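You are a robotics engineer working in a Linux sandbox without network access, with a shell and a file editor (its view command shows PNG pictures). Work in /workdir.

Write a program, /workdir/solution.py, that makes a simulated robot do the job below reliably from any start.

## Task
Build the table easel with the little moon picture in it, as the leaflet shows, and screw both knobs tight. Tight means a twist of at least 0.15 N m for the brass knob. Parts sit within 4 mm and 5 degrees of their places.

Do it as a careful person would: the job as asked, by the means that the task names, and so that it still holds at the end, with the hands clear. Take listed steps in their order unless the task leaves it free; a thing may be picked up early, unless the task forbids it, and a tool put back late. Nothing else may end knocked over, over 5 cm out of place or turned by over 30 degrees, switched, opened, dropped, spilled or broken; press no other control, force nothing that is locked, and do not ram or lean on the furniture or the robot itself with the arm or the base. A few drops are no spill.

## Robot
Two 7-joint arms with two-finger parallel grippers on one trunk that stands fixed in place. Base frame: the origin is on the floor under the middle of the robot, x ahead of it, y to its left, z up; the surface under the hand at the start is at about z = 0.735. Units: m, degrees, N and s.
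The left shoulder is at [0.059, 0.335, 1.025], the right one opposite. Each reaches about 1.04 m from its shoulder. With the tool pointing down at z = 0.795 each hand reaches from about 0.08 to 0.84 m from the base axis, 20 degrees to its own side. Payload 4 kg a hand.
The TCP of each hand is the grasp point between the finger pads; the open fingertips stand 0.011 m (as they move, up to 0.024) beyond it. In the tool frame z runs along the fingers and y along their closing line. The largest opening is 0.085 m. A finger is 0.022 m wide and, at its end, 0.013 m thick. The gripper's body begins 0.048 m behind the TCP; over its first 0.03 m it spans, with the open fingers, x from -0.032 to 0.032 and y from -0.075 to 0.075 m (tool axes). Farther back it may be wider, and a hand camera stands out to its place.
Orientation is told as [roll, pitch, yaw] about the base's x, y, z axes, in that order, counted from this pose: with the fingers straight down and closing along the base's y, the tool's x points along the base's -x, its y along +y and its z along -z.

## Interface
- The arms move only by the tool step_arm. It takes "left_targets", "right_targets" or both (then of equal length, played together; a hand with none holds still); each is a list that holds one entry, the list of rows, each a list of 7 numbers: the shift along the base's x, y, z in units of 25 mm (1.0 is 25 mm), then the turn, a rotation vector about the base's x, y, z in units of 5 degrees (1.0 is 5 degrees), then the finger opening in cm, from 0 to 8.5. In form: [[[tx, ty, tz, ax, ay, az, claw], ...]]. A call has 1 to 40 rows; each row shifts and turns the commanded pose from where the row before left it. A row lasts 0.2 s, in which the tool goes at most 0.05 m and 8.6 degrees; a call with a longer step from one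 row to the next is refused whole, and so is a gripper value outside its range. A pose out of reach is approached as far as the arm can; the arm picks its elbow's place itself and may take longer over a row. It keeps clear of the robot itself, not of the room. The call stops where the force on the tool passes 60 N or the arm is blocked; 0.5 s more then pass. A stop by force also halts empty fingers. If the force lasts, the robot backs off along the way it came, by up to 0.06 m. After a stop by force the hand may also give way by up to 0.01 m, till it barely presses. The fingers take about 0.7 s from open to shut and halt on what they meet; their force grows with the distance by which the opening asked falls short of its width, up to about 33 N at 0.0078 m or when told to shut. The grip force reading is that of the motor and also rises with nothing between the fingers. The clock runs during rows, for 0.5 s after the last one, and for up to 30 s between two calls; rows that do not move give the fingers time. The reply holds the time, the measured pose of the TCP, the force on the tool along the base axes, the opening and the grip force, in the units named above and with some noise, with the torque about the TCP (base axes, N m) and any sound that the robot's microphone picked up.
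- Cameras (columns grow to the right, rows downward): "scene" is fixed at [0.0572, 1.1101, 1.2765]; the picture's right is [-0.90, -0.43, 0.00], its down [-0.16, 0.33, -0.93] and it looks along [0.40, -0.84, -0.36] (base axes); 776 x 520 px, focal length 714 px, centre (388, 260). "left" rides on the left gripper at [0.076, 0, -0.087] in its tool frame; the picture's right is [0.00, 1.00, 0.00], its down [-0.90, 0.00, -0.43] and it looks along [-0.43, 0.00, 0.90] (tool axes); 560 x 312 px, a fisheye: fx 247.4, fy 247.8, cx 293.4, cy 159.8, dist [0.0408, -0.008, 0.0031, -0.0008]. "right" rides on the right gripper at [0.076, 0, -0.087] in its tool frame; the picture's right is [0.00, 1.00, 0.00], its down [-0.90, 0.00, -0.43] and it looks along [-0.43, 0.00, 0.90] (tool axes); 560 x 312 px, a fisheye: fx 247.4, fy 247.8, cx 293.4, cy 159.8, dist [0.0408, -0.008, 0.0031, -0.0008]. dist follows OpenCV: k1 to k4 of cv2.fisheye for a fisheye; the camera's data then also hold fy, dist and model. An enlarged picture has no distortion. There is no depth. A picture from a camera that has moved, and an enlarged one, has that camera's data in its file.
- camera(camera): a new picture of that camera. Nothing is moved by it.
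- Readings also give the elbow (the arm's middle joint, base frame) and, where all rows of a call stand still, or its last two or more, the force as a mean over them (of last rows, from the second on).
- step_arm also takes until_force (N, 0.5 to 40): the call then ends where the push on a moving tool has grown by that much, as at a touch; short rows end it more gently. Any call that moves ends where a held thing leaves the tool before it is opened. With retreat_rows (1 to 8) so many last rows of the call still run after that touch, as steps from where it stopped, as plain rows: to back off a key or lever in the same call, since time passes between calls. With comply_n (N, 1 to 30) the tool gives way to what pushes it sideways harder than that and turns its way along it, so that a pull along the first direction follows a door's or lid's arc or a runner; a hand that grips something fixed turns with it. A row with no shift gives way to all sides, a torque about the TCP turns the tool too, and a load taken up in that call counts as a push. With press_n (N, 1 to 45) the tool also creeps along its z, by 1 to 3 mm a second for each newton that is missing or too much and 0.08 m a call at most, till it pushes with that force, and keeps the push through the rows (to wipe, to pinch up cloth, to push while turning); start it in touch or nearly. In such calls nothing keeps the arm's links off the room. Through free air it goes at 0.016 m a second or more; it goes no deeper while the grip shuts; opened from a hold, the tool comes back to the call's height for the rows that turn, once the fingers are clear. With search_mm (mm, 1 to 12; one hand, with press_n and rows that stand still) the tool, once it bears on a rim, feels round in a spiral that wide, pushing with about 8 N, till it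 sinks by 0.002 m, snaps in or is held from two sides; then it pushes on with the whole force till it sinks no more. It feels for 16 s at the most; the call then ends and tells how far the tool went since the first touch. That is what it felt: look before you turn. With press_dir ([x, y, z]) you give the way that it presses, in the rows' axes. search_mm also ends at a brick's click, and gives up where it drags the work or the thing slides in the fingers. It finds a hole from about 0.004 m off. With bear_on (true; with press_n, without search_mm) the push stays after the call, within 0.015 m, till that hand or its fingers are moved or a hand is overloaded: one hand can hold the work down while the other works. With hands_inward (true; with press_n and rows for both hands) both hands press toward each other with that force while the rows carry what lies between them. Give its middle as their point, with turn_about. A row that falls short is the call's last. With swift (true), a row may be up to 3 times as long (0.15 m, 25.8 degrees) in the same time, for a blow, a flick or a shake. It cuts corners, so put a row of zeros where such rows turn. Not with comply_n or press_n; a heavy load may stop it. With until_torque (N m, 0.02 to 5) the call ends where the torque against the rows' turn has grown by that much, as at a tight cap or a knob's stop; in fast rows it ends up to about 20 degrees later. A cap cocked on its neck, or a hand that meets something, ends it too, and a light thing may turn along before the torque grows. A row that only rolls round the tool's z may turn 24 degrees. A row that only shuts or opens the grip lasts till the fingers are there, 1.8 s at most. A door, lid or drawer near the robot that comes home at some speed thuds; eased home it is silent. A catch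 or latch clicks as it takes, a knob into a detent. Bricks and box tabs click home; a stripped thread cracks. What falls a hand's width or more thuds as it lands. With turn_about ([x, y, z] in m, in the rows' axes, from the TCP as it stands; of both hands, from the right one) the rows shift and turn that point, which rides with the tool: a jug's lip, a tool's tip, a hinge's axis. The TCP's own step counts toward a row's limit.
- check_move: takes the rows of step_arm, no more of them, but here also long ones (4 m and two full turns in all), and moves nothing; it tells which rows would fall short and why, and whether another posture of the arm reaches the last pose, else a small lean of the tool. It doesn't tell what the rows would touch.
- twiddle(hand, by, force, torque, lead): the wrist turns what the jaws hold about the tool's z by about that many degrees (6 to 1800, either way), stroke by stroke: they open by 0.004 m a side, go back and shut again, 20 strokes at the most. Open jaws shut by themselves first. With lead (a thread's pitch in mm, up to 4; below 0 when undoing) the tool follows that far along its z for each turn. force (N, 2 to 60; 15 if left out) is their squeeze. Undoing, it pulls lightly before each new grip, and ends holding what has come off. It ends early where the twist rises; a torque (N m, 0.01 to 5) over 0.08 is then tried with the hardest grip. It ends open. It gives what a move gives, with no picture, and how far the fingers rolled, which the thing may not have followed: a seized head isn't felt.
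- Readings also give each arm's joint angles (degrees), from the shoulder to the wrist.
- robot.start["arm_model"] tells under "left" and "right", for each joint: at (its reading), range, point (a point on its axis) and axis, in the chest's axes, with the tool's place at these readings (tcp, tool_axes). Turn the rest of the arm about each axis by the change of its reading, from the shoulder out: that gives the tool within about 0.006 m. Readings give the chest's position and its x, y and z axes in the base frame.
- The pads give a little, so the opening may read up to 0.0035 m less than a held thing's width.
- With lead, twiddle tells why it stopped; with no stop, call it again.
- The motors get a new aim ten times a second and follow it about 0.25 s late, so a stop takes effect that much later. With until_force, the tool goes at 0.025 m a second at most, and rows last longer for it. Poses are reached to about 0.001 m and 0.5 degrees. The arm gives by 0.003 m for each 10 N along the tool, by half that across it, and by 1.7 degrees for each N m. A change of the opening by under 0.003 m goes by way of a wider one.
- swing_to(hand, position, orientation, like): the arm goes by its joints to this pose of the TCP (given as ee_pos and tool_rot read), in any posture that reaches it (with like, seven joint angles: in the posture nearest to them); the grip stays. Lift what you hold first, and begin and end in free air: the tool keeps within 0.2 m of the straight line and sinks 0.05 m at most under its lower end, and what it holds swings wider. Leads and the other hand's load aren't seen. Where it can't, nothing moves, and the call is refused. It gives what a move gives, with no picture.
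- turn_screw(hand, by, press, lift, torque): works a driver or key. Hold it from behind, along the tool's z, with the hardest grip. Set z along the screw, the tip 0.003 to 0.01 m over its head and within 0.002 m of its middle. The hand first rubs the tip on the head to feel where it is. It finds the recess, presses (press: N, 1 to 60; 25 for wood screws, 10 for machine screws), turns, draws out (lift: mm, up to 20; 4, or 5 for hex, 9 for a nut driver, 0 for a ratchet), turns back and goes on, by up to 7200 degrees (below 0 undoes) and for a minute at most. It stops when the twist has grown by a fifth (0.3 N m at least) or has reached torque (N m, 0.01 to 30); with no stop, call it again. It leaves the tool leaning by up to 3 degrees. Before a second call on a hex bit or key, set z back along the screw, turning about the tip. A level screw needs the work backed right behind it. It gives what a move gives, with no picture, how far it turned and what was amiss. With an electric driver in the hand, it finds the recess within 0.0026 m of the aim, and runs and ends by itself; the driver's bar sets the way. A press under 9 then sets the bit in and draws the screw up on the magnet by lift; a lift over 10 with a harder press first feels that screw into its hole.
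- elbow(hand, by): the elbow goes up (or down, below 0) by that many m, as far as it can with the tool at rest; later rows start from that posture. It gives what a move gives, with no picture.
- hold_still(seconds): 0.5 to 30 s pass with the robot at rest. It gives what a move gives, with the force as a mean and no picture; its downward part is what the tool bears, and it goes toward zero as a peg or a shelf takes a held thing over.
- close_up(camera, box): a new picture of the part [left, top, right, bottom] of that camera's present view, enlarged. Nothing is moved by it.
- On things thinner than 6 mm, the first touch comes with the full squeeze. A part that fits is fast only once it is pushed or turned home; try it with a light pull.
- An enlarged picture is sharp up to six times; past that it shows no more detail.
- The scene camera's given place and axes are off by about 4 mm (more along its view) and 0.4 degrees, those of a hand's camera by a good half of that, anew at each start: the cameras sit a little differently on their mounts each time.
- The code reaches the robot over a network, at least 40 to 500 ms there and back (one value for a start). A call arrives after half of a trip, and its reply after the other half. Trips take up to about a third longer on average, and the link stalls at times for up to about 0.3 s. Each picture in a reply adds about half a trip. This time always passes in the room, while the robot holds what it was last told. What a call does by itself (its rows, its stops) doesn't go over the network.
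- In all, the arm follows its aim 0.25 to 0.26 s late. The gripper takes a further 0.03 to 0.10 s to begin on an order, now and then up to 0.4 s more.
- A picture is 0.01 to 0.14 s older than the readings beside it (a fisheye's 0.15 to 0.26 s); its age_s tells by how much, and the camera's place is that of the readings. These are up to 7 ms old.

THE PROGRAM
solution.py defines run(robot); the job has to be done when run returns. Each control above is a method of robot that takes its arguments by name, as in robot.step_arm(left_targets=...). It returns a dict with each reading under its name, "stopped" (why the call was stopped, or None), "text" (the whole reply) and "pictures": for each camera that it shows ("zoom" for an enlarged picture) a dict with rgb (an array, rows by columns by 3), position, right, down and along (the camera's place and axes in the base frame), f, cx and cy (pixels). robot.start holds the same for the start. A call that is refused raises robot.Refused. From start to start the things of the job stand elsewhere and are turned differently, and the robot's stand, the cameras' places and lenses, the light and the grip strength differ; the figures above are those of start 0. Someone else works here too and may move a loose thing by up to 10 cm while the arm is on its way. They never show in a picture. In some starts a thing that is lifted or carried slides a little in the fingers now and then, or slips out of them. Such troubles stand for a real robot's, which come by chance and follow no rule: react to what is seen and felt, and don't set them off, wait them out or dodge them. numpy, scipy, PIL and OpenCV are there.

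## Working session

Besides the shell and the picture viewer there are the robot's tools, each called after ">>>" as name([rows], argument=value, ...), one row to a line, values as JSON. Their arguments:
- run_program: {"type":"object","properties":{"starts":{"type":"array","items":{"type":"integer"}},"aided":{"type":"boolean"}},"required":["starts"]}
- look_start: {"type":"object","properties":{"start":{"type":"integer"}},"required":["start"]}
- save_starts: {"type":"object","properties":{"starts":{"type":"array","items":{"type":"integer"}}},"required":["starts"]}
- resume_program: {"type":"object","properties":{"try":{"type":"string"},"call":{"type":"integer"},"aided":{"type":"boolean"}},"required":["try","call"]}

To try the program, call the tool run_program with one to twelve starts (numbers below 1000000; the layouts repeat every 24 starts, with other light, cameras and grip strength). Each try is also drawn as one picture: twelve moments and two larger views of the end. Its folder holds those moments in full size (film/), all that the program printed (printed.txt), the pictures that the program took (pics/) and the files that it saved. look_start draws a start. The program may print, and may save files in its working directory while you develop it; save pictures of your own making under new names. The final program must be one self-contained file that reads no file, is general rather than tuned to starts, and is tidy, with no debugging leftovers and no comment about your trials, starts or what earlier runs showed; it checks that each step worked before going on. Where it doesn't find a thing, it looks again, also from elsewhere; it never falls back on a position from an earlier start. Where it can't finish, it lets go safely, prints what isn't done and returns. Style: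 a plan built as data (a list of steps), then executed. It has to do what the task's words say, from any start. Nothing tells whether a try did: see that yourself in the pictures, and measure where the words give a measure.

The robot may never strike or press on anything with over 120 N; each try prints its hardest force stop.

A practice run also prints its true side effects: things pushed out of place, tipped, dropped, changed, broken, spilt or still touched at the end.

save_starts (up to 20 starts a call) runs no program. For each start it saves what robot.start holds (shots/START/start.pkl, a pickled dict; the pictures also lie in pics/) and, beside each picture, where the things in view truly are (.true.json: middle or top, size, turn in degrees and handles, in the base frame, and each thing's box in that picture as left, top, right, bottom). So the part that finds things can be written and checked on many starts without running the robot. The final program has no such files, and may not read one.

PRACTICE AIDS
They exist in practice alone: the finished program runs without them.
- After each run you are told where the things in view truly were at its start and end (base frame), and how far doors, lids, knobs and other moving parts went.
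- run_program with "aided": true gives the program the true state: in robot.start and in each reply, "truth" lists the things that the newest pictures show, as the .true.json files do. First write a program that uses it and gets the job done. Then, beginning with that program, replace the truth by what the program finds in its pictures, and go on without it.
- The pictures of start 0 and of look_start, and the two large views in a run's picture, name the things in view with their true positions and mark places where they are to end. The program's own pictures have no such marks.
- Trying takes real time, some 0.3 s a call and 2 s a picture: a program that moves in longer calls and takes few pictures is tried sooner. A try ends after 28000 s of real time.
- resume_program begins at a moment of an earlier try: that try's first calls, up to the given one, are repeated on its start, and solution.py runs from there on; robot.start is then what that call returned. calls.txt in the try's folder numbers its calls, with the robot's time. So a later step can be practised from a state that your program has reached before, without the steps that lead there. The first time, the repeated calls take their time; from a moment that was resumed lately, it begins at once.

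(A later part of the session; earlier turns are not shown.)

```bash
cd /workdir; cat src/50_handling.py; ls runs/034_start91 | head -30; tail -12 runs/034_start91/calls.txt
```

```text
# ---------------------------------------------------------------- grips and carrying

Grip = namedtuple('Grip', 'pose width cost')
Hold = namedtuple('Hold', 'cost arm grip rise')
Move = namedtuple('Move', 'arm part grip rise target way place')
STAND_OFF = shift(z=-0.06)
LIFT = 0.012
GENTLE = 0.007
IN_HAND = (2, 0.8, 2, 0.5, 2, 0.5)
SQUARE_IN_HAND = (2, 0.4, 0.5, 0.02, 0.02, 0.02)
SMALL_SLIPS = [shift(x * MM, 0, z * MM) @ spin(Y, turn) for x, z, turn in (
    (0, 0, 0), (8, 0, 0), (-8, 0, 0), (0, 7, 0), (0, 0, 8), (0, 0, -8))]
WIDE_SLIPS = [shift(x * MM, 0, z * MM) @ about(0.015 * Z, spin(Y, turn))
              for turn in (0, 9, -9, 18, -18, 27, -27, 36, -36) for x in (0, 8, -8, 16, -16) for z in (0, 7, 14)]


def pinches(floor, width, spots, turns, leans, low=0.002, beyond=0.007):
    """Grips in a part's frame. The fingertips end `low` over a floor frame, around a spot (x, y, cost) of it.

    At turn 0 they close along the floor's y, with the camera toward -x; a lean above 0 raises the camera.
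    Leaning fingers reach up to `beyond` past the spot.
    """
    grips = []
    for (x, y, cost), turn, (rank, lean) in itertools.product(spots, turns, enumerate(leans)):
        tip = shift(-np.clip(lean * 0.0003, -beyond, beyond), 0, low + 0.011 * abs(np.sin(np.radians(lean))))
        pose = floor @ shift(x, y) @ spin(Z, turn) @ tip @ spin(Y, lean) @ DOWN @ shift(z=-fingertip(width))
        grips.append(Grip(pose, width, cost + 0.1 * rank))
    return grips


def slat_grips(*sections):
    """Grips across a slat, whichever way up it lies; a section is (roll, middle, floor, width), in mm."""
    return [grip for roll, y, z, width in sections
            for grip in pinches(spin(X, roll) @ shift(0, y * MM, z * MM), width * MM, MIDDLE, BOTH_WAYS,
                                (0, 15, -15, 30, -30, 45, 58))]


def knob_grips():
    """Grips for a knob that stands or lies, and slanting ones that turn it from the one way to the other."""
    on_side, on_dome = (inverse(rest) for _, rest in KNOB.rests[1:])
    grips = pinches(np.eye(4), KNOB_WIDTH, CENTRE, ALL_ROUND, (0, 20, -20, 35, -35, 50))
    grips += pinches(on_dome, KNOB_WIDTH, CENTRE, ALL_ROUND, (0,))
    for turn in ALL_ROUND:
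        grips += pinches(spin(Z, turn) @ on_side, KNOB_WIDTH, [(0.006, 0, 0)], BOTH_WAYS, (0,))
    for floor, (leans, beyond) in itertools.product((shift(z=-KNOB_DROP), on_dome),
                                                    (((55, 62), 0.005), ((-35, -28), 0.002))):
        grips += pinches(floor, KNOB_WIDTH, [(0, 0, 0.3)], ALL_ROUND, leans, beyond=beyond)
    return grips


BOTH_WAYS = (0, 180)
KNOB_WIDTH, KNOB_DROP = 0.0255, 0.004
CENTRE = [(0, 0, 0)]
MIDDLE = [(0, 0, 0), (0.02, 0, 0.2), (-0.02, 0, 0.2)]
ALONG_MAST = [(0.1, 0, 0), (0.085, 0, 0.15), (0.12, 0, 0.15), (0.14, 0, 0.4), (0.07, 0, 0.5)]
MOUNTING_GRIPS = {
    MAST: pinches(inverse(MAST.rest), 0.014, ALONG_MAST, [180], (-25, -12, 0, 10))
    + pinches(inverse(MAST.rest), 0.014, ALONG_MAST, [0], (25, 12, 0, 40, -10)),
    LEDGE: pinches(shift(y=-0.0075), 0.043, CENTRE, BOTH_WAYS, (0,), low=0.0012),
    PICTURE: pinches(shift(z=0.086), 0.015, MIDDLE, BOTH_WAYS, (0, 15, -15)),
    BAR: pinches(shift(y=-0.0075), 0.043, MIDDLE, BOTH_WAYS, (0, 15, -15, 30, -30)),
    KNOB: pinches(np.eye(4), KNOB_WIDTH, CENTRE, ALL_ROUND, (0,)),
}
SHIFTING_GRIPS = {
    BASE: pinches(SEAT @ shift(z=-0.027), 0.034, CENTRE, BOTH_WAYS, (0, 20, -20)),
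    MAST: pinches(inverse(MAST.rest), 0.014, [(0.085, 0, 0), (0.05, 0, 0.3), (0.12, 0, 0.3), (0.02, 0, 0.6)],
                  BOTH_WAYS, (0, 25, -25)),
    LEDGE: (slat_grips((0, -7.5, 0, 43), (180, 7.5, -9, 43), (-90, -6, -8, 12), (90, 9, 7, 18))
            + pinches(shift(0, -0.0265, PLATE), 0.005, [(0, 0, 2)], BOTH_WAYS, (0,), low=0.0006)),
    PICTURE: MOUNTING_GRIPS[PICTURE],
    HOLDER: (pinches(np.eye(4), 0.08, [(0, -0.029, 0)], [-90], (50, 60))
             + pinches(np.eye(4), 0.08, [(0, -0.029, 0.1)], [90], (-30, -22, -38))),
    BAR: slat_grips((0, -7.5, 0, 43), (180, 7.5, -18, 43), (-90, -9, -8, 18), (90, 9, 7, 18)),
    KNOB: knob_grips(),
}
FOOT_GRIPS = pinches(np.eye(4), 0.026, [(x, y, 0) for x in (-0.066, 0.066) for y in (0.066, -0.036)], (90, -90),
                     (0, 20, -20, 35, -35, 50), low=0.0015, beyond=0.004)


def picking(part_pose, grip, rise):
    pick = part_pose @ grip.pose
    return [pick @ STAND_OFF, pick, *(change @ pick for change in rise)]


def placing(target, grip, way):
    put = target @ grip.pose
    return [target @ shift(*offset) @ grip.pose for offset in way] + [put, put @ STAND_OFF]


def room_to_open(arm, grip, poses, obstacles):
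    """How wide the fingers have room to open at all of these poses; 0 if there is no room or no reach."""
    if all(arm.strain(pose) < np.inf for pose in poses):
        for opening in (min(OPEN, grip.width + 0.018), min(OPEN, grip.width + 0.008)):
            hand = hand_boxes(opening) + finger_boxes(grip.width)
            if all(hand.at(pose).gap(obstacles, 0.01) > 0.4 * MM for pose in poses):
                return opening
    return 0


def lifting(work, part, height):
    """The changes of pose by which a part is taken up; one that has caught on the easel is levelled and drawn off."""
    if caught_at(work, part.shape, part.pose) is None:
        return [shift(z=height if part.carrier or part.shape.lies_flat(part.pose) else 0.04)]
    seat, axis = work.one(BASE).pose @ SEAT, part.pose[:3, 2]
    up = seat[:3, 2]
    level = shift(*up * MAST_X[1] * np.linalg.norm(cross(axis, up))) @ about(part.middle, tipping(axis, up))
    fitting = FITTINGS[part.shape]
    rest = fitting.places[0][2, 3] + fitting.way[0][2] - (inverse(seat) @ level @ part.pose)[2, 3]
    return [level, shift(*up * max(rest, LIFT)) @ level]


def holds(work, part, grips, height=LIFT):
    """The ways to take hold of a part and lift it, the best first; none if something lies on it."""
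    load, rise, found = work.load(part), lifting(work, part, height), []
    lying, raised = (load.at(shift(z=up) @ part.pose).gap(work.solids(part)) for up in (0, min(height, 0.008)))
    if part.carrier is None and len(rise) == 1 and raised < min(lying, 0) - 2 * MM:
        return found
    for arm in work.arms:
        obstacles = work.obstacles(arm, part)
        for grip in grips:
            picks = picking(part.pose, grip, rise)
            opening = room_to_open(arm, grip, picks, obstacles)
            if opening and hand_boxes(opening).at(grip.pose).gap(load) > 0:
                cost = (grip.cost + 0.3 * (opening < min(OPEN, grip.width + 0.01)) + max(map(arm.strain, picks))
                        + distance(arm.pose, picks[1]) + angle_between(arm.pose, picks[1]) / 900)
                found.append(Hold(cost, arm, grip, rise))
    return sorted(found, key=lambda hold: hold.cost)


def shifting_holds(work, part):
    """The ways to take hold of a part in order to set it down elsewhere; if need be, with the fingertips alone."""
    grips = SHIFTING_GRIPS[part.shape]
    return first(holds(work, part, [grip._replace(pose=grip.pose @ shift(z=-back)) for grip in grips])
                 for back in (0, 0.005)) or []


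def choose_move(work, part, ways_to_hold, targets, way, place=None, suits=lambda target: True):
    """The easiest way to carry a part to one of the targets, rehearsed from end to end, or None."""
    obstacles, options = {arm: work.obstacles(arm, part) for arm in work.arms}, []
    for (cost, arm, grip, rise), target in itertools.product(ways_to_hold, targets):
        cost += max(map(arm.strain, placing(target, grip, way))) + angle_between(part.pose, target) / 400
        if cost < np.inf:
            options.append((cost, Move(arm, part, grip, rise, target, way, place)))
    roomy = (move for _, move in sorted(options, key=lambda option: option[0])
             if room_to_open(move.arm, move.grip, placing(move.target, move.grip, way), obstacles[move.arm]))
    return first(move for move in itertools.islice(roomy, 16)
                 if suits(move.target) and rehearse_move(move, work.load(part), obstacles[move.arm]))


def rehearse_move(move, load, obstacles):
    arm, hand = move.arm, hand_boxes(move.grip.width)
    picks, puts = picking(move.part.pose, move.grip, move.rise), placing(move.target, move.grip, move.way)

    def straight(joints, poses):
        path = [pose for a, b in zip(poses, poses[1:]) for pose in glide(a, b)]
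        return rehearse(arm, joints, path, hand, obstacles, 0)

    found = route(arm, arm.pose, arm.joints, picks[0], hand_boxes(OPEN), obstacles + load.at(move.part.pose))
    joints = found and straight(found[1], picks)
    laden = hand + load.at(inverse(move.grip.pose))
    found = joints is not None and route(arm, picks[-1], joints, puts[0], laden, obstacles)
    return bool(found) and straight(found[1], puts) is not None


def free_sites(work, part, stance, turns):
    """Poses on the table where a part would rest clear of everything; near, roomy ones in easy reach first."""
    load, others = work.load(part), work.solids(part) + work.room.at(shift(z=-0.02))
    if work.holder_home is not None and part.shape is not HOLDER:
        others += HOLDER.boxes.at(work.holder_home)
    here, options, taken = apply(stance, part.shape.middle) * (1, 1, 0) + TABLE_Z * Z, [], []
    spots = table_grid(((work.edge + 0.03, work.edge + 0.32), (-0.4, 0.45)), 0.02, 0).reshape(-1, 3)
    for spot, (rank, turn) in itertools.product(spots, enumerate(turns)):
        pose = frame(spot) @ spin(Z, turn) @ frame(-here) @ stance
        gap = load.at(pose).gap(others, 0.06)
        if gap > 0.007 and load.at(pose).corners()[..., 0].min() > work.edge + 0.012:
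            slack = work.arm_at(spot[1]).slack(frame(spot + 0.12 * Z) @ DOWN)
            cost = np.linalg.norm(spot - here) + 0.1 * rank / len(turns) - 1.5 * gap + 4 * max(0.0, 0.03 - slack)
            options.append((cost, pose))
    for _, pose in sorted(options, key=lambda option: option[0]):
        apart = max(0.025, 0.3 * distance(pose, stance))
        if all(distance(pose, other) > apart or angle_between(pose, other) > 10 for other in (part.pose, *taken)):
            taken.append(pose)
            yield pose


def choose_carry(work, part, site, ways_to_hold=None):
    """A move that stands a loose part at a site on the table, or None."""
    ways_to_hold = ways_to_hold or shifting_holds(work, part)
    return choose_move(work, part, ways_to_hold, [site], [LIFT * site[2, :3]])


def choose_shift(work, part, suits, turns=None):
    """A move that stands a loose part at some free site where `suits()` holds, or None."""
    def suitable(site):
        with part.supposed_at(site):
            return suits()

    turns = turns or {HOLDER: [0, 15, -15], KNOB: [0, 90]}.get(part.shape, [0, 45, -45, 90, -90, 180])
    ways_to_hold = shifting_holds(work, part)
    sites = free_sites(work, part, part.shape.laid(part.pose)[1], turns) if ways_to_hold else ()
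    sites = filter(suitable, itertools.islice(sites, 100))
    return first(choose_carry(work, part, site, ways_to_hold) for site in itertools.islice(sites, 12))


def tumbles(work, part):
    """The ways to hold a part and turn it a quarter nearer to its usual rest, each with the pose that it then has."""
    turns = part.shape.laid(part.pose)[0]
    for hold, quarter in itertools.product(shifting_holds(work, part), (90, -90)):
        fewer, stance = part.shape.laid(part.pose @ hold.grip.pose @ spin(Y, quarter) @ inverse(hold.grip.pose))
        if fewer < turns and (stance @ hold.grip.pose)[2, 2] < -0.4:
            yield hold, shift(z=KNOB_DROP * (part.shape is KNOB and not fewer)) @ stance


def choose_righting(work, part):
    """A move that brings a part which has fallen over nearer to its usual rest, or None."""
    def leads_on(site):
        with part.supposed_at(site):
            return part.shape.laid(site)[0] == 0 or first(tumbles(work, part))

    def tumble(hold, stance):
        sites = list(itertools.islice(free_sites(work, part, stance, ALL_ROUND), 240))
        return choose_move(work, part, [hold], sites, [LIFT * stance[2, :3]], suits=leads_on)

    return (first(itertools.starmap(tumble, itertools.islice(tumbles(work, part), 8)))
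            or choose_shift(work, part, lambda: first(tumbles(work, part))))


def make_room(work, wanted, bystanders):
    """A move that takes one of these parts out of the way of a wanted move; that move itself if none is in its way."""
    arm, load = wanted.arm, work.load(wanted.part)
    poses = picking(wanted.part.pose, wanted.grip, wanted.rise) + placing(wanted.target, wanted.grip, wanted.way)
    needed = Boxes.join(hand_boxes(OPEN).at(pose) for pose in poses) + load.at(wanted.target)

    def spares(part):
        with work.without([other for other in bystanders if other is not part]):
            obstacles = work.obstacles(arm, wanted.part)
        return (work.load(part).at(part.pose).gap(load.at(wanted.target)) > 0.007
                and room_to_open(arm, wanted.grip, poses, obstacles) and rehearse_move(wanted, load, obstacles))

    in_the_way = [part for part in bystanders if not spares(part)]
    return first(choose_shift(work, part, lambda: part.boxes().gap(needed) > 0.025 and spares(part))
                 for part in in_the_way) if in_the_way else wanted


def choose_clearing(work, subject, choose):
    """A move that sets aside a part which keeps `choose` from finding a move for the subject, or None."""
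    bystanders = sorted((part for part in work.loose() if not subject.rides(part)),
                        key=lambda part: part.boxes().gap(subject.boxes(), 0.3) + 0.2 * (part.shape is HOLDER))
    for count in range(1, len(bystanders) + 1):
        with work.without(bystanders[:count]):
            wanted = choose()
        if wanted:
            return make_room(work, wanted, bystanders[:count])
    return None


def choose_slide(work, suits):
    """A move that slides the easel by one of its feet, along an arc, to a site where `suits()` holds; or None."""
    base = work.one(BASE)
    easel, ways_to_hold = work.load(base).at(base.pose), holds(work, base, FOOT_GRIPS, 0.0)
    around = [part.boxes() for part in work.parts if not part.rides(base)] + [work.room.at(shift(z=-0.008))]
    margins = [min(0.004, easel.gap(thing) - MM) for thing in around]

    def slide_to(site):
        whole_way = logm(site @ inverse(base.pose)).real
        arc = [expm(share * whole_way) for share in np.linspace(0, 1, 11)[1:]]
        if any(easel.at(change).gap(thing) < margin for change in arc for thing, margin in zip(around, margins)):
            return None
        move = choose_move(work, base, [hold._replace(rise=arc) for hold in ways_to_hold], [site], [])
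        with base.supposed_at(site):
            return move and suits() and move

    sites = free_sites(work, base, BASE.laid(base.pose)[1], (0, 30, -30, 60, -60, 90, -90)) if ways_to_hold else ()
    return first(slide_to(shift(z=0.5 * MM) @ site) for site in itertools.islice(sites, 300))


def lies_elsewhere(work, part, views, spread, pivot=None):
    """Whether the views show plainly that a long part is somewhere else along its own length than was thought."""
    def rated(slide):
        pose = fit(shape, part.pose @ frame(slide * shape.lengthwise), views, screens, spread, pivot, MEDIUM)
        return support(shape, pose, views, screens, 0.8)

    if part.shape not in (MAST, LEDGE, PICTURE, BAR):
        return False
    shape, screens = work.whole(part), work.screens(part)
    evidence, share = rated(0)
    return share < 0.35 or max(rated(side * cm / 100)[0] for side in (-1, 1) for cm in range(2, 10)) > evidence + 6


def check_loose(work, part, views, spread):
    """Fit a part that is about to be gripped; it counts as lost if it is not about where it was."""
    picture = work.one(PICTURE)
    if part is picture:
        seen = work.refit(part, views, (6, 6, 0.3, 3, 0.1, 4), part.pose, windows=COARSE[1:])
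    else:
        seen = work.refit(part, views, spread, windows=MEDIUM)
    seen = seen and not lies_elsewhere(work, part, views, spread)
    if not seen and picture.carrier is part and work.refit(picture, views, spread, windows=MEDIUM):
        find_holder(work, views)
    elif not seen:
        part.lost = True
        raise Trouble(f'the {part.shape.name} is no longer where it was')


def find_in_hand(work, arm, views):
    """Measure how the held part sits in the fingers, also if it has slid far; 0 if that is not plain to see."""
    part = work.held(arm)
    if part.shape is KNOB:
        views = views[:1]
        share = work.refit(part, views, SQUARE_IN_HAND, arm.pose, windows=FINE)
        if share > 0.82:
            return share
    share = work.refit(part, views, IN_HAND, arm.pose, SMALL_SLIPS, MEDIUM)
    return share if share > 0.7 else work.refit(part, views, IN_HAND, arm.pose, WIDE_SLIPS, MEDIUM) or share


def pick_up(work, move):
    """Look at the part from near by, grip it and lift it."""
    arm, part, grip = move.arm, move.part, move.grip
    riders = [other for other in work.parts if other.rides(part)]
    work.aim(arm, riders, 0.26, (10, 25, 40), like=part.pose @ grip.pose)
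    check_loose(work, part, [work.picture(arm, riders)], (6, 6, 0.05, 0.02, 0.02, 4))
    work.go(arm, part.pose @ grip.pose @ STAND_OFF)
    check_loose(work, part, [work.picture(arm, riders)], (1.5, 1.5, 0.05, 0.02, 0.02, 0.7))
    if part.shape is HOLDER and work.holder_home is None:
        work.holder_home = part.pose
    pick = part.pose @ grip.pose
    opening = room_to_open(arm, grip, [pick], work.obstacles(arm, part))
    if not opening:
        raise Trouble(f'there is no room to grip the {part.shape.name}')
    work.set_claw(arm, opening)
    work.settle(arm, pick @ shift(z=-0.035))
    blocked = work.feel(arm, pick, 6) > 3 * MM
    if not blocked:
        work.set_claw(arm, GENTLE if part.shape is PICTURE else 0.0)
    miss = (inverse(arm.pose) @ pick)[:3, 3] * (1, 0, 1)
    part.origin = part.pose, part.carrier, grip
    part.put(arm.pose @ frame(miss) @ inverse(grip.pose), arm)
    if (blocked or not 0.6 * grip.width < arm.width < grip.width + 2 * MM
            or lies_elsewhere(work, part, [work.picture(arm, [part])], IN_HAND, arm.pose)):
        part.put(*part.origin[:2])
        part.lost = True
        open_and_leave(work, arm, opening)
        raise Trouble(f'the fingers did not close on the {part.shape.name} as they should')
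    work.gripped[arm] = arm.width
    stops = [arm.aim, *(change @ arm.aim for change in move.rise)]
    work.drive(arm, [pose for a, b in zip(stops, stops[1:]) for pose in glide(a, b, step=0.012, angle=1.5)], rest=0)


def open_and_leave(work, arm, opening):
    """Ease off, open the fingers and draw the hand back."""
    work.drive(arm, [arm.pose], rest=0)
    work.set_claw(arm, opening)
    work.drive(arm, glide(arm.aim, arm.aim @ STAND_OFF, step=0.015))


def release(work, arm, grip, carrier=None):
    opening = room_to_open(arm, grip, [arm.pose], work.obstacles(arm)) or min(OPEN, grip.width + 0.008)
    work.let_go(arm, carrier)
    open_and_leave(work, arm, opening)


def set_down(work, arm, grip, site, height=LIFT, carrier=None):
    """Stand the held part at a site, coming from so high above it and allowing for how it sits in the fingers."""
    part = work.held(arm)
    held_as, hover = part.local, shift(z=height) @ site
    work.go(arm, hover @ inverse(held_as))
    find_in_hand(work, arm, [work.picture(arm, [part])])
    if part.shape.near(part.local, held_as, 3 * MM, 2.5):
        part.local = held_as
    elif found := work.way(arm, hover @ inverse(part.local)):
        work.travel(arm, found[0])
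    put = shift(z=-height) @ arm.aim
    if not work.feel(arm, shift(z=0.005) @ put, 3):
        work.feel(arm, shift(z=-0.003) @ put, 2, pace=0.001)
    release(work, arm, grip, carrier)
    part.pose = site if carrier else part.shape.laid(site)[1]


def put_back(work, arm):
    """Return the held part to where it was taken from; if that is no free place on the table, to one that is."""
    part = work.held(arm)
    origin, carrier, grip = part.origin
    if part.shape is PICTURE:
        return set_down(work, arm, grip, origin, 0.04, carrier)
    stance, obstacles = part.shape.laid(origin)[1], work.obstacles(arm)
    free = part.shape.lies_flat(origin) and work.load(part).at(origin).gap(work.solids(part)) > -MM
    for site in itertools.chain([stance] if free else [], itertools.islice(free_sites(work, part, stance, ALL_ROUND), 240)):
        hover = shift(z=LIFT) @ site @ inverse(part.local)
        if room_to_open(arm, grip, [hover, hover @ STAND_OFF], obstacles) and work.way(arm, hover):
            return set_down(work, arm, grip, site)
    raise Trouble(f'there is no place to put the {part.shape.name} down')


def carry(work, move):
    """Set a part elsewhere. A move with no way down to its target is a slide, after which what leaned on it is sought."""
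    part = move.part
    leaning = [other for other in work.loose() if other is not part and other.boxes().gap(work.load(part).at(part.pose)) < 3 * MM]
    pick_up(work, move)
    if move.way:
        set_down(work, move.arm, move.grip, move.target)
    else:
        release(work, move.arm, move.grip)
        part.pose = part.shape.laid(part.pose)[1]
    for other in leaning:
        other.lost = True


calls.txt
cp0.pkl
cp110.pkl
cp12.pkl
cp148.pkl
cp170.pkl
cp213.pkl
cp247.pkl
cp263.pkl
cp289.pkl
cp336.pkl
cp378.pkl
cp457.pkl
cp474.pkl
cp475.pkl
cp49.pkl
cp526.pkl
cp68.pkl
film
film.png
fits.pkl
pics
printed.txt
solution.py
trace.txt
truth.pkl
view100.pkl
view109.pkl
view11.pkl
view110.pkl
596 1083.9 s step_arm
597 1084.9 s step_arm
598 1085.8 s step_arm
599 1086.6 s step_arm
600 1087.5 s step_arm
601 1088.3 s step_arm
602 1089.7 s step_arm
603 1091.5 s step_arm
604 1091.6 s close_up
605 1092.4 s close_up
606 1096.4 s step_arm
607 1097.6 s step_arm
```

```bash
cd /workdir; cat src/40_workplace.py; cat build.sh; ls dev
```

```text
# ---------------------------------------------------------------- the workplace

WIDE = [143, 0, 443, 200]
MARGIN = 0.012


class Part:
    """A part of the job. Its pose is kept relative to what carries it: a hand, a part, or nothing."""

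    def __init__(self, shape, pose, carrier=None):
        self.shape, self.place, self.origin, self.lost, self.tight = shape, None, None, False, False
        self.put(pose, carrier)

    def put(self, pose, carrier):
        self.carrier, self.local = carrier, inverse(carrier.pose) @ pose if carrier else pose

    @property
    def pose(self):
        return self.carrier.pose @ self.local if self.carrier else self.local

    @pose.setter
    def pose(self, pose):
        self.put(pose, self.carrier)

    @property
    def middle(self):
        return apply(self.pose, self.shape.middle)

    def boxes(self):
        return self.shape.boxes.at(self.pose)

    @contextmanager
    def supposed_at(self, pose):
        """Plan as if the part were at another pose."""
        real, self.pose = self.pose, pose
        try:
            yield
        finally:
            self.pose = real

    def rides(self, thing):
        return thing in (self, self.carrier) or (isinstance(self.carrier, Part) and self.carrier.rides(thing))


class Workplace:
    """The robot, and what it knows of the table and the parts."""

    def __init__(self, robot):
        self.robot = robot
        self.arms = [Arm(name, robot.start) for name in ('left', 'right')]
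        self.parts, self.views, self.gripped, self.holder_home = [], [], {}, None
        self.edge, self.leaflet, self.room = None, Boxes(), Boxes.spans((130, 1000, -900, 900, 0, 900))

    # What is where.

    def all(self, shape):
        return [part for part in self.parts if part.shape is shape]

    def one(self, shape):
        return self.all(shape)[0]

    def loose(self):
        """The parts that lie about on the table and could be set aside."""
        return [part for part in self.parts if part.carrier is None and part.shape not in (BASE, PICTURE)]

    @contextmanager
    def without(self, parts):
        """Plan as if these parts were not there."""
        everything = self.parts
        self.parts = [part for part in everything if not any(map(part.rides, parts))]
        try:
            yield
        finally:
            self.parts = everything

    def held(self, arm):
        return next((part for part in self.parts if part.carrier is arm), None)

    def arm_at(self, y):
        return self.arms[0 if y >= 0 else 1]

    def other(self, arm):
        return self.arms[arm is self.arms[0]]

    def solids(self, *without):
        """The boxes of the parts, but for the given things and all that they carry."""
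        return Boxes.join(part.boxes() for part in self.parts if not any(map(part.rides, without)))

    def load(self, thing):
        """The boxes of all the parts that move with a hand or a part, in its own frame."""
        return Boxes.join(part.boxes() for part in self.parts if part.rides(thing)).at(inverse(thing.pose))

    def obstacles(self, arm, *without):
        return self.room + self.other(arm).boxes() + self.solids(arm, *without)

    def mounted(self, part):
        return [other for other in self.parts if other.carrier is part and other.place is not None]

    def whole(self, part):
        """A part as it shows: with all that is mounted on it, or as thin as the fingers squeeze it."""
        if part.shape is PICTURE and part.carrier in self.arms:
            return picture_shape(part.carrier.width / MM, moon_radii=())
        riders = [(other.shape, other.local) for other in self.mounted(part)]
        return part.shape.carrying(riders) if riders else part.shape

    def screens(self, part):
        """What may hide a part from a camera."""
        return Boxes.join(other.shape.inner.at(other.pose) for other in self.parts
                          if other not in (part, *self.mounted(part)) and not other.lost) + self.leaflet

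    @property
    def area(self):
        return (self.edge - 0.01, self.edge + 0.44), (-0.66, 0.66)

    # Moving.

    def order(self, mover, control, aim=None, **arguments):
        """Call a control that moves an arm, take in the readings and notice what has left the fingers."""
        try:
            reply = getattr(self.robot, control)(**arguments)
        except self.robot.Refused as refusal:
            raise Trouble(f'the robot refused: {refusal}') from refusal
        for arm in self.arms:
            arm.read(reply)
        mover.arrived(None if reply['stopped'] else aim)
        for arm, width in list(self.gripped.items()):
            if arm.width < max(width - 3.5 * MM, width / 2) or 'left the tool' in (reply['stopped'] or ''):
                part = self.let_go(arm)
                part.pose, part.lost = part.origin[0], True
                self.set_claw(arm, min(OPEN, width + 0.008))
                raise Trouble(f'the {part.shape.name} slipped out of the fingers')
        return reply

    def let_go(self, arm, carrier=None):
        part = self.held(arm)
        part.put(part.pose, carrier)
        self.gripped.pop(arm, None)
        return part

    def drive(self, arm, path, rest=1, **options):
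        """Follow a path; returns why the arm was stopped, if it was."""
        path = path + path[-1:] * rest
        for leg in (path[k:k + 40] for k in range(0, len(path), 40)):
            aim = None if {'press_n', 'comply_n'} & set(options) else leg[-1]
            reply = self.order(arm, 'step_arm', aim, **{f'{arm.name}_targets': [arm.rows(leg)]}, **options)
            if reply['stopped']:
                return reply['stopped']
        return None

    def set_claw(self, arm, opening):
        if abs(opening - arm.claw) > 3 * MM:
            arm.claw = opening
            self.drive(arm, [arm.aim], rest=0)

    def settle(self, arm, goal, pace=0.015):
        """Go straight to a pose nearby, and again if the tool has come to rest too far from it."""
        for _ in range(4):
            if self.drive(arm, glide(arm.aim, goal, step=pace, angle=4)):
                raise Trouble(f'the {arm.name} arm was stopped')
            if distance(arm.pose, goal) < 1.2 * MM and angle_between(arm.pose, goal) < 0.45:
                break

    def feel(self, arm, goal, force, pace=0.005, **options):
        """Shift toward a pose, without turning, till the push grows by `force`; returns the way that is left."""
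        start, end = arm.aim[:3, 3], goal[:3, 3]
        path = np.linspace(start, end, 2 + int(np.linalg.norm(end - start) / pace))[1:]
        stopped = self.drive(arm, [frame(point, arm.aim[:3, :3]) for point in path], rest=0, until_force=force, **options)
        return (end - arm.pose[:3, 3]) @ unit(end - start) if stopped else 0.0

    def go(self, arm, goal):
        """Go to a pose by a clear way."""
        found = self.way(arm, goal)
        if found is None:
            raise Trouble(f'the {arm.name} arm has no clear way')
        self.travel(arm, found[0])

    def way(self, arm, goal):
        moving, obstacles = hand_boxes(arm.width) + self.load(arm), self.obstacles(arm)
        return route(arm, arm.aim, arm.joints, goal, moving, obstacles) or detour(arm, goal, moving, obstacles)

    def travel(self, arm, path):
        """Follow a free path, raising the elbow wherever it has sunk."""
        while path:
            track = itertools.accumulate(path, arm.step, initial=arm.joints)
            count = next((k for k, joints in enumerate(track) if k and arm.has_sunk(joints)), None)
            leg, path = path[:count], path[count or len(path):]
            if self.drive(arm, leg) or distance(arm.pose, leg[-1]) > 0.012:
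                raise Trouble(f'the {arm.name} arm did not get through')
            if count:
                self.order(arm, 'elbow', arm.aim, hand=arm.name, by=0.4)

    def rise(self, arm, height):
        """Draw a hand straight up to a height, gently, whatever the posture of its arm."""
        if height > arm.pose[2, 3]:
            self.feel(arm, arm.within_reach(shift(z=height - arm.pose[2, 3]) @ arm.pose), 8)
        if arm.pose[2, 3] < height - 0.04:
            raise Trouble(f'the {arm.name} arm cannot get clear')

    def park(self, arm):
        """Bring an empty hand to its place over the table, in the arm's usual posture."""
        def parked():
            return distance(arm.pose, arm.park) < 0.01 and angle_between(arm.pose, arm.park) < 3

        if not parked():
            found = self.way(arm, arm.park)
            if found:
                self.travel(arm, found[0])
            else:
                self.rise(arm, arm.park[2, 3] + 0.04)
        self.set_claw(arm, OPEN)
        arm.stance, arm.bounds = 0.0, EASY_JOINTS
        if not parked() or np.abs(arm.joints - arm.posture).max() > 30:
            turn = Rotation.from_matrix((arm.park @ DOWN)[:3, :3]).as_euler('xyz', degrees=True)
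            self.order(arm, 'swing_to', hand=arm.name, position=arm.park[:3, 3].tolist(), orientation=turn.tolist(),
                       like=EASY_POSTURE.tolist())
            arm.posture = arm.joints

    def lower_elbow(self, arm):
        """Take the other stance, in which the wrist can reach poses that it cannot with the elbow high."""
        self.order(arm, 'elbow', arm.aim, hand=arm.name, by=-0.07)
        arm.stance = arm.droop(arm.joints)

    # Seeing.

    def picture(self, arm, subjects=()):
        """An enlarged picture of these parts, or a wide one."""
        box = WIDE
        if subjects:
            lens = self.robot.start['pictures'][arm.name]
            rays = unit(apply(inverse(arm.pose @ HAND_CAMERA), self.corners(subjects)))
            pixels = lens['f'] * unit(rays[:, :2]) * np.arccos(rays[:, 2:]) + (lens['cx'], lens['cy'])
            middle = ((pixels.max(0) + pixels.min(0)) / 2).clip((190, 45), (400, 265))
            half = (np.ptp(pixels, axis=0) / 2).clip(45, 150)
            box = np.r_[middle - half, middle + half].clip(0, (560, 312, 560, 312)).astype(int).tolist()
        own, other = (HAND_BODY + finger_boxes(arm.width)).at(arm.pose), self.other(arm)
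        blockers = own + (HAND_BODY + CAMERA_BODY + finger_boxes(other.width)).at(other.pose)
        zoom = self.robot.close_up(camera=arm.name, box=box)['pictures']['zoom']
        return View(zoom, arm.mount, blockers + other.link_boxes(other.joints))

    def corners(self, parts):
        return Boxes.join(self.whole(part).boxes.at(part.pose) for part in parts).grown(0.012).corners().reshape(-1, 3)

    def aim(self, arm, subjects, away, leans, merit=lambda sight: 0.0, like=None, keep_off=Boxes(), aside=-0.1):
        """Bring a camera to where it sees the parts well, if there is such a place; `merit` rates a line of sight."""
        corners = self.corners(subjects)
        target, like = (corners.max(0) + corners.min(0)) / 2, arm.pose if like is None else like
        shapes = [(self.whole(part), part.pose, self.screens(part) + self.other(arm).boxes()) for part in subjects]
        obstacles, options = self.obstacles(arm) + keep_off, []
        for lean, azimuth in itertools.product(leans, range(0, 360, 20)):
            eye = (viewpoint(target, away, azimuth, lean, 0) @ HAND_CAMERA)[:3, 3]
            seen = [1 - screen.hide(apply(pose, shape.outline(apply(inverse(pose), eye))[0]), eye).mean()
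                    for shape, pose, screen in shapes]
            worth = seen[0] + np.mean(seen) + merit(unit(target - eye))
            for yaw, more in itertools.product(range(0, 360, 30), (0, 0.07)):
                pose = viewpoint(target, away + more, azimuth, lean, yaw)
                if arm.side * (apply(pose, -WRIST_BACK * Z) - target)[1] > aside:
                    options.append((angle_between(pose, like) / 400 + arm.strain(pose) + 5 * more - worth, pose))
        hand = hand_boxes(OPEN)
        clear = (pose for cost, pose in sorted(options, key=lambda option: option[0])
                 if cost < np.inf and hand.at(pose).gap(obstacles) > 0.025)
        found = first(route(arm, arm.aim, arm.joints, pose, hand, obstacles) for pose in itertools.islice(clear, 60))
        if found:
            self.set_claw(arm, OPEN)
            self.travel(arm, found[0])

    def refit(self, part, views, spread=ON_TABLE, pivot=None, nudges=(np.eye(4),), windows=COARSE):
        """Correct a part's pose from the views; returns the share of its edges found, 0 if it is not about there."""
        pivot = frame(part.middle) if pivot is None else pivot
        shape, screens, tolerance = self.whole(part), self.screens(part), 1.5 if self.mounted(part) else 0.8
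        guesses = [pivot @ nudge @ inverse(pivot) @ part.pose for nudge in nudges]
        pose = best_fit(shape, guesses, views, screens, tolerance, spread=spread, pivot=pivot, windows=windows)
        if pose is None:
            return 0.0
        part.pose = pose
        return support(shape, pose, views, screens, tolerance)[1]


# ---------------------------------------------------------------- planning

def rehearse(arm, joints, path, moving, obstacles, margin, limits=None):
    """The joint angles at the end of a path, or None if the arm would not get through it clear."""
    for pose in path:
        if moving.at(pose).gap(obstacles, 0.02) < (margin if distance(pose, path[0]) < 0.04 else max(margin, -MM)):
            return None
    track = arm.follow(joints, path, arm.bounds if limits is None else limits)
    if track is None or any(arm.link_boxes(step).gap(obstacles, 0.02) < 0.005 for step in track[::-2]):
        return None
    return track[-1]


def margin_between(start, goal, moving, obstacles):
    """The clearance to keep on the way: the usual one, unless one end of the way has less."""
    return min(MARGIN, *(moving.at(pose).gap(obstacles) - MM for pose in (start, goal)))


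def route(arm, start, joints, goal, moving, obstacles):
    """A plain, clear path from one pose to another, with the joint angles at its end, or None."""
    def raised(pose, height):
        return arm.within_reach(shift(z=max(0.0, height - pose[2, 3])) @ pose)

    def upright(pose):
        return arm.within_reach(frame(pose[:3, 3], (spin(Z, swing_twist(pose)[1]) @ DOWN)[:3, :3]))

    if moving.at(goal).gap(obstacles) < 0 or arm.slack(goal) < 0:
        return None
    margin, top = margin_between(start, goal, moving, obstacles), max(start[2, 3], goal[2, 3])
    ways = [[goal]] + [[raised(start, top + more), raised(goal, top + more), goal] for more in (0, 0.022, 0.06, 0.12)]
    for height in (max(top + 0.05, 0.95), 1.1):
        up, over = raised(start, height), raised(goal, height)
        ways.append([up, upright(up), upright(over), over, goal])
    for long_way, way in itertools.product((False, True), ways):
        path = []
        for a, b in zip([start, *way], way):
            if distance(a, b) > MM or angle_between(a, b) > 0.5 or b is goal:
                path += path[-1:] + glide(a, b, long_way and abs(wrap(swing_twist(a)[1] - swing_twist(b)[1])) > 1)
        end = rehearse(arm, joints, path, moving, obstacles, margin)
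        if end is not None:
            return path, end
    return None


def detour(arm, goal, moving, obstacles, tries=500):
    """A clear path by way of random poses, using the joints' whole range; or None."""
    if moving.at(goal).gap(obstacles) < 0 or arm.slack(goal) < 0:
        return None
    dice, margin = np.random.default_rng(0), margin_between(arm.aim, goal, moving, obstacles)
    reached = [([arm.aim], arm.joints)]
    for _ in range(tries):
        path, joints = reached[int(len(reached) * dice.random() ** 2)]
        swing, twist = swing_twist(path[-1])
        axes = rodrigues(swing * dice.random() ** 0.5) @ (spin(Z, twist + dice.normal(0, 50)) @ DOWN)[:3, :3]
        around = (path[-1] if dice.random() < 0.7 else goal)[:3, 3]
        leg = glide(path[-1], frame(around + dice.normal((0, 0.02 * arm.side, 0.06), 0.06), axes))
        joints = rehearse(arm, joints, leg, moving, obstacles, margin, arm.limits)
        if joints is not None:
            reached.append((path + leg + leg[-1:], joints))
            for long_way in (False, True):
                rest = glide(leg[-1], goal, long_way)
                end = rehearse(arm, joints, rest, moving, obstacles, margin, arm.limits)
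                if end is not None:
                    return reached[-1][0][1:] + rest, end
    return None


#!/bin/bash
# build.sh [dev] [extra python lines]
cd /workdir; cat src/*.py > solution.py
if [ "$1" = dev ]; then cat dev/tail.py >> solution.py; shift; for l in "$@"; do echo "$l" >> solution.py; done; fi
python3 -m py_compile solution.py
c1.py
c2.py
c3.py
c4.py
catch.py
ds.py
e1.py
e2.py
e3.py
e4.py
e5.py
falls.pkl
fin.py
g1.py
g2.py
iktest.py
k1.py
k2.py
k3.py
kall.sh
kcp.py
kf.py
kfgen.py
kin.py
kst.py
lay.py
lib.py
meas.py
meas2.py
meas3.py
mont.py
p1.pkl
p2.py
p3.py
p4.py
p5.py
p6.py
ph.py
plan_view.py
prof.py
rl.py
show.py
slides.py
slips.py
src_v3
src_v4a
src_v4b
src_v5
sub.py
t1.py
t2.py
t3.py
t4.py
t5.py
t6.py
t7.py
t8.py
t9.py
tail.py
tr.sh
tw.py
u1.py
u2.py
u3.py
u4.py
u5.py
u6.py
u7.py
u8.py
u9.py
v1.py
v1b.py
v2.py
v3.py
v4.py
w6.py
why.py
why2.py
whyh.py
x1.py
xlib.py
y1.py
y2.py
y3.py
y4.py
y5.py
```

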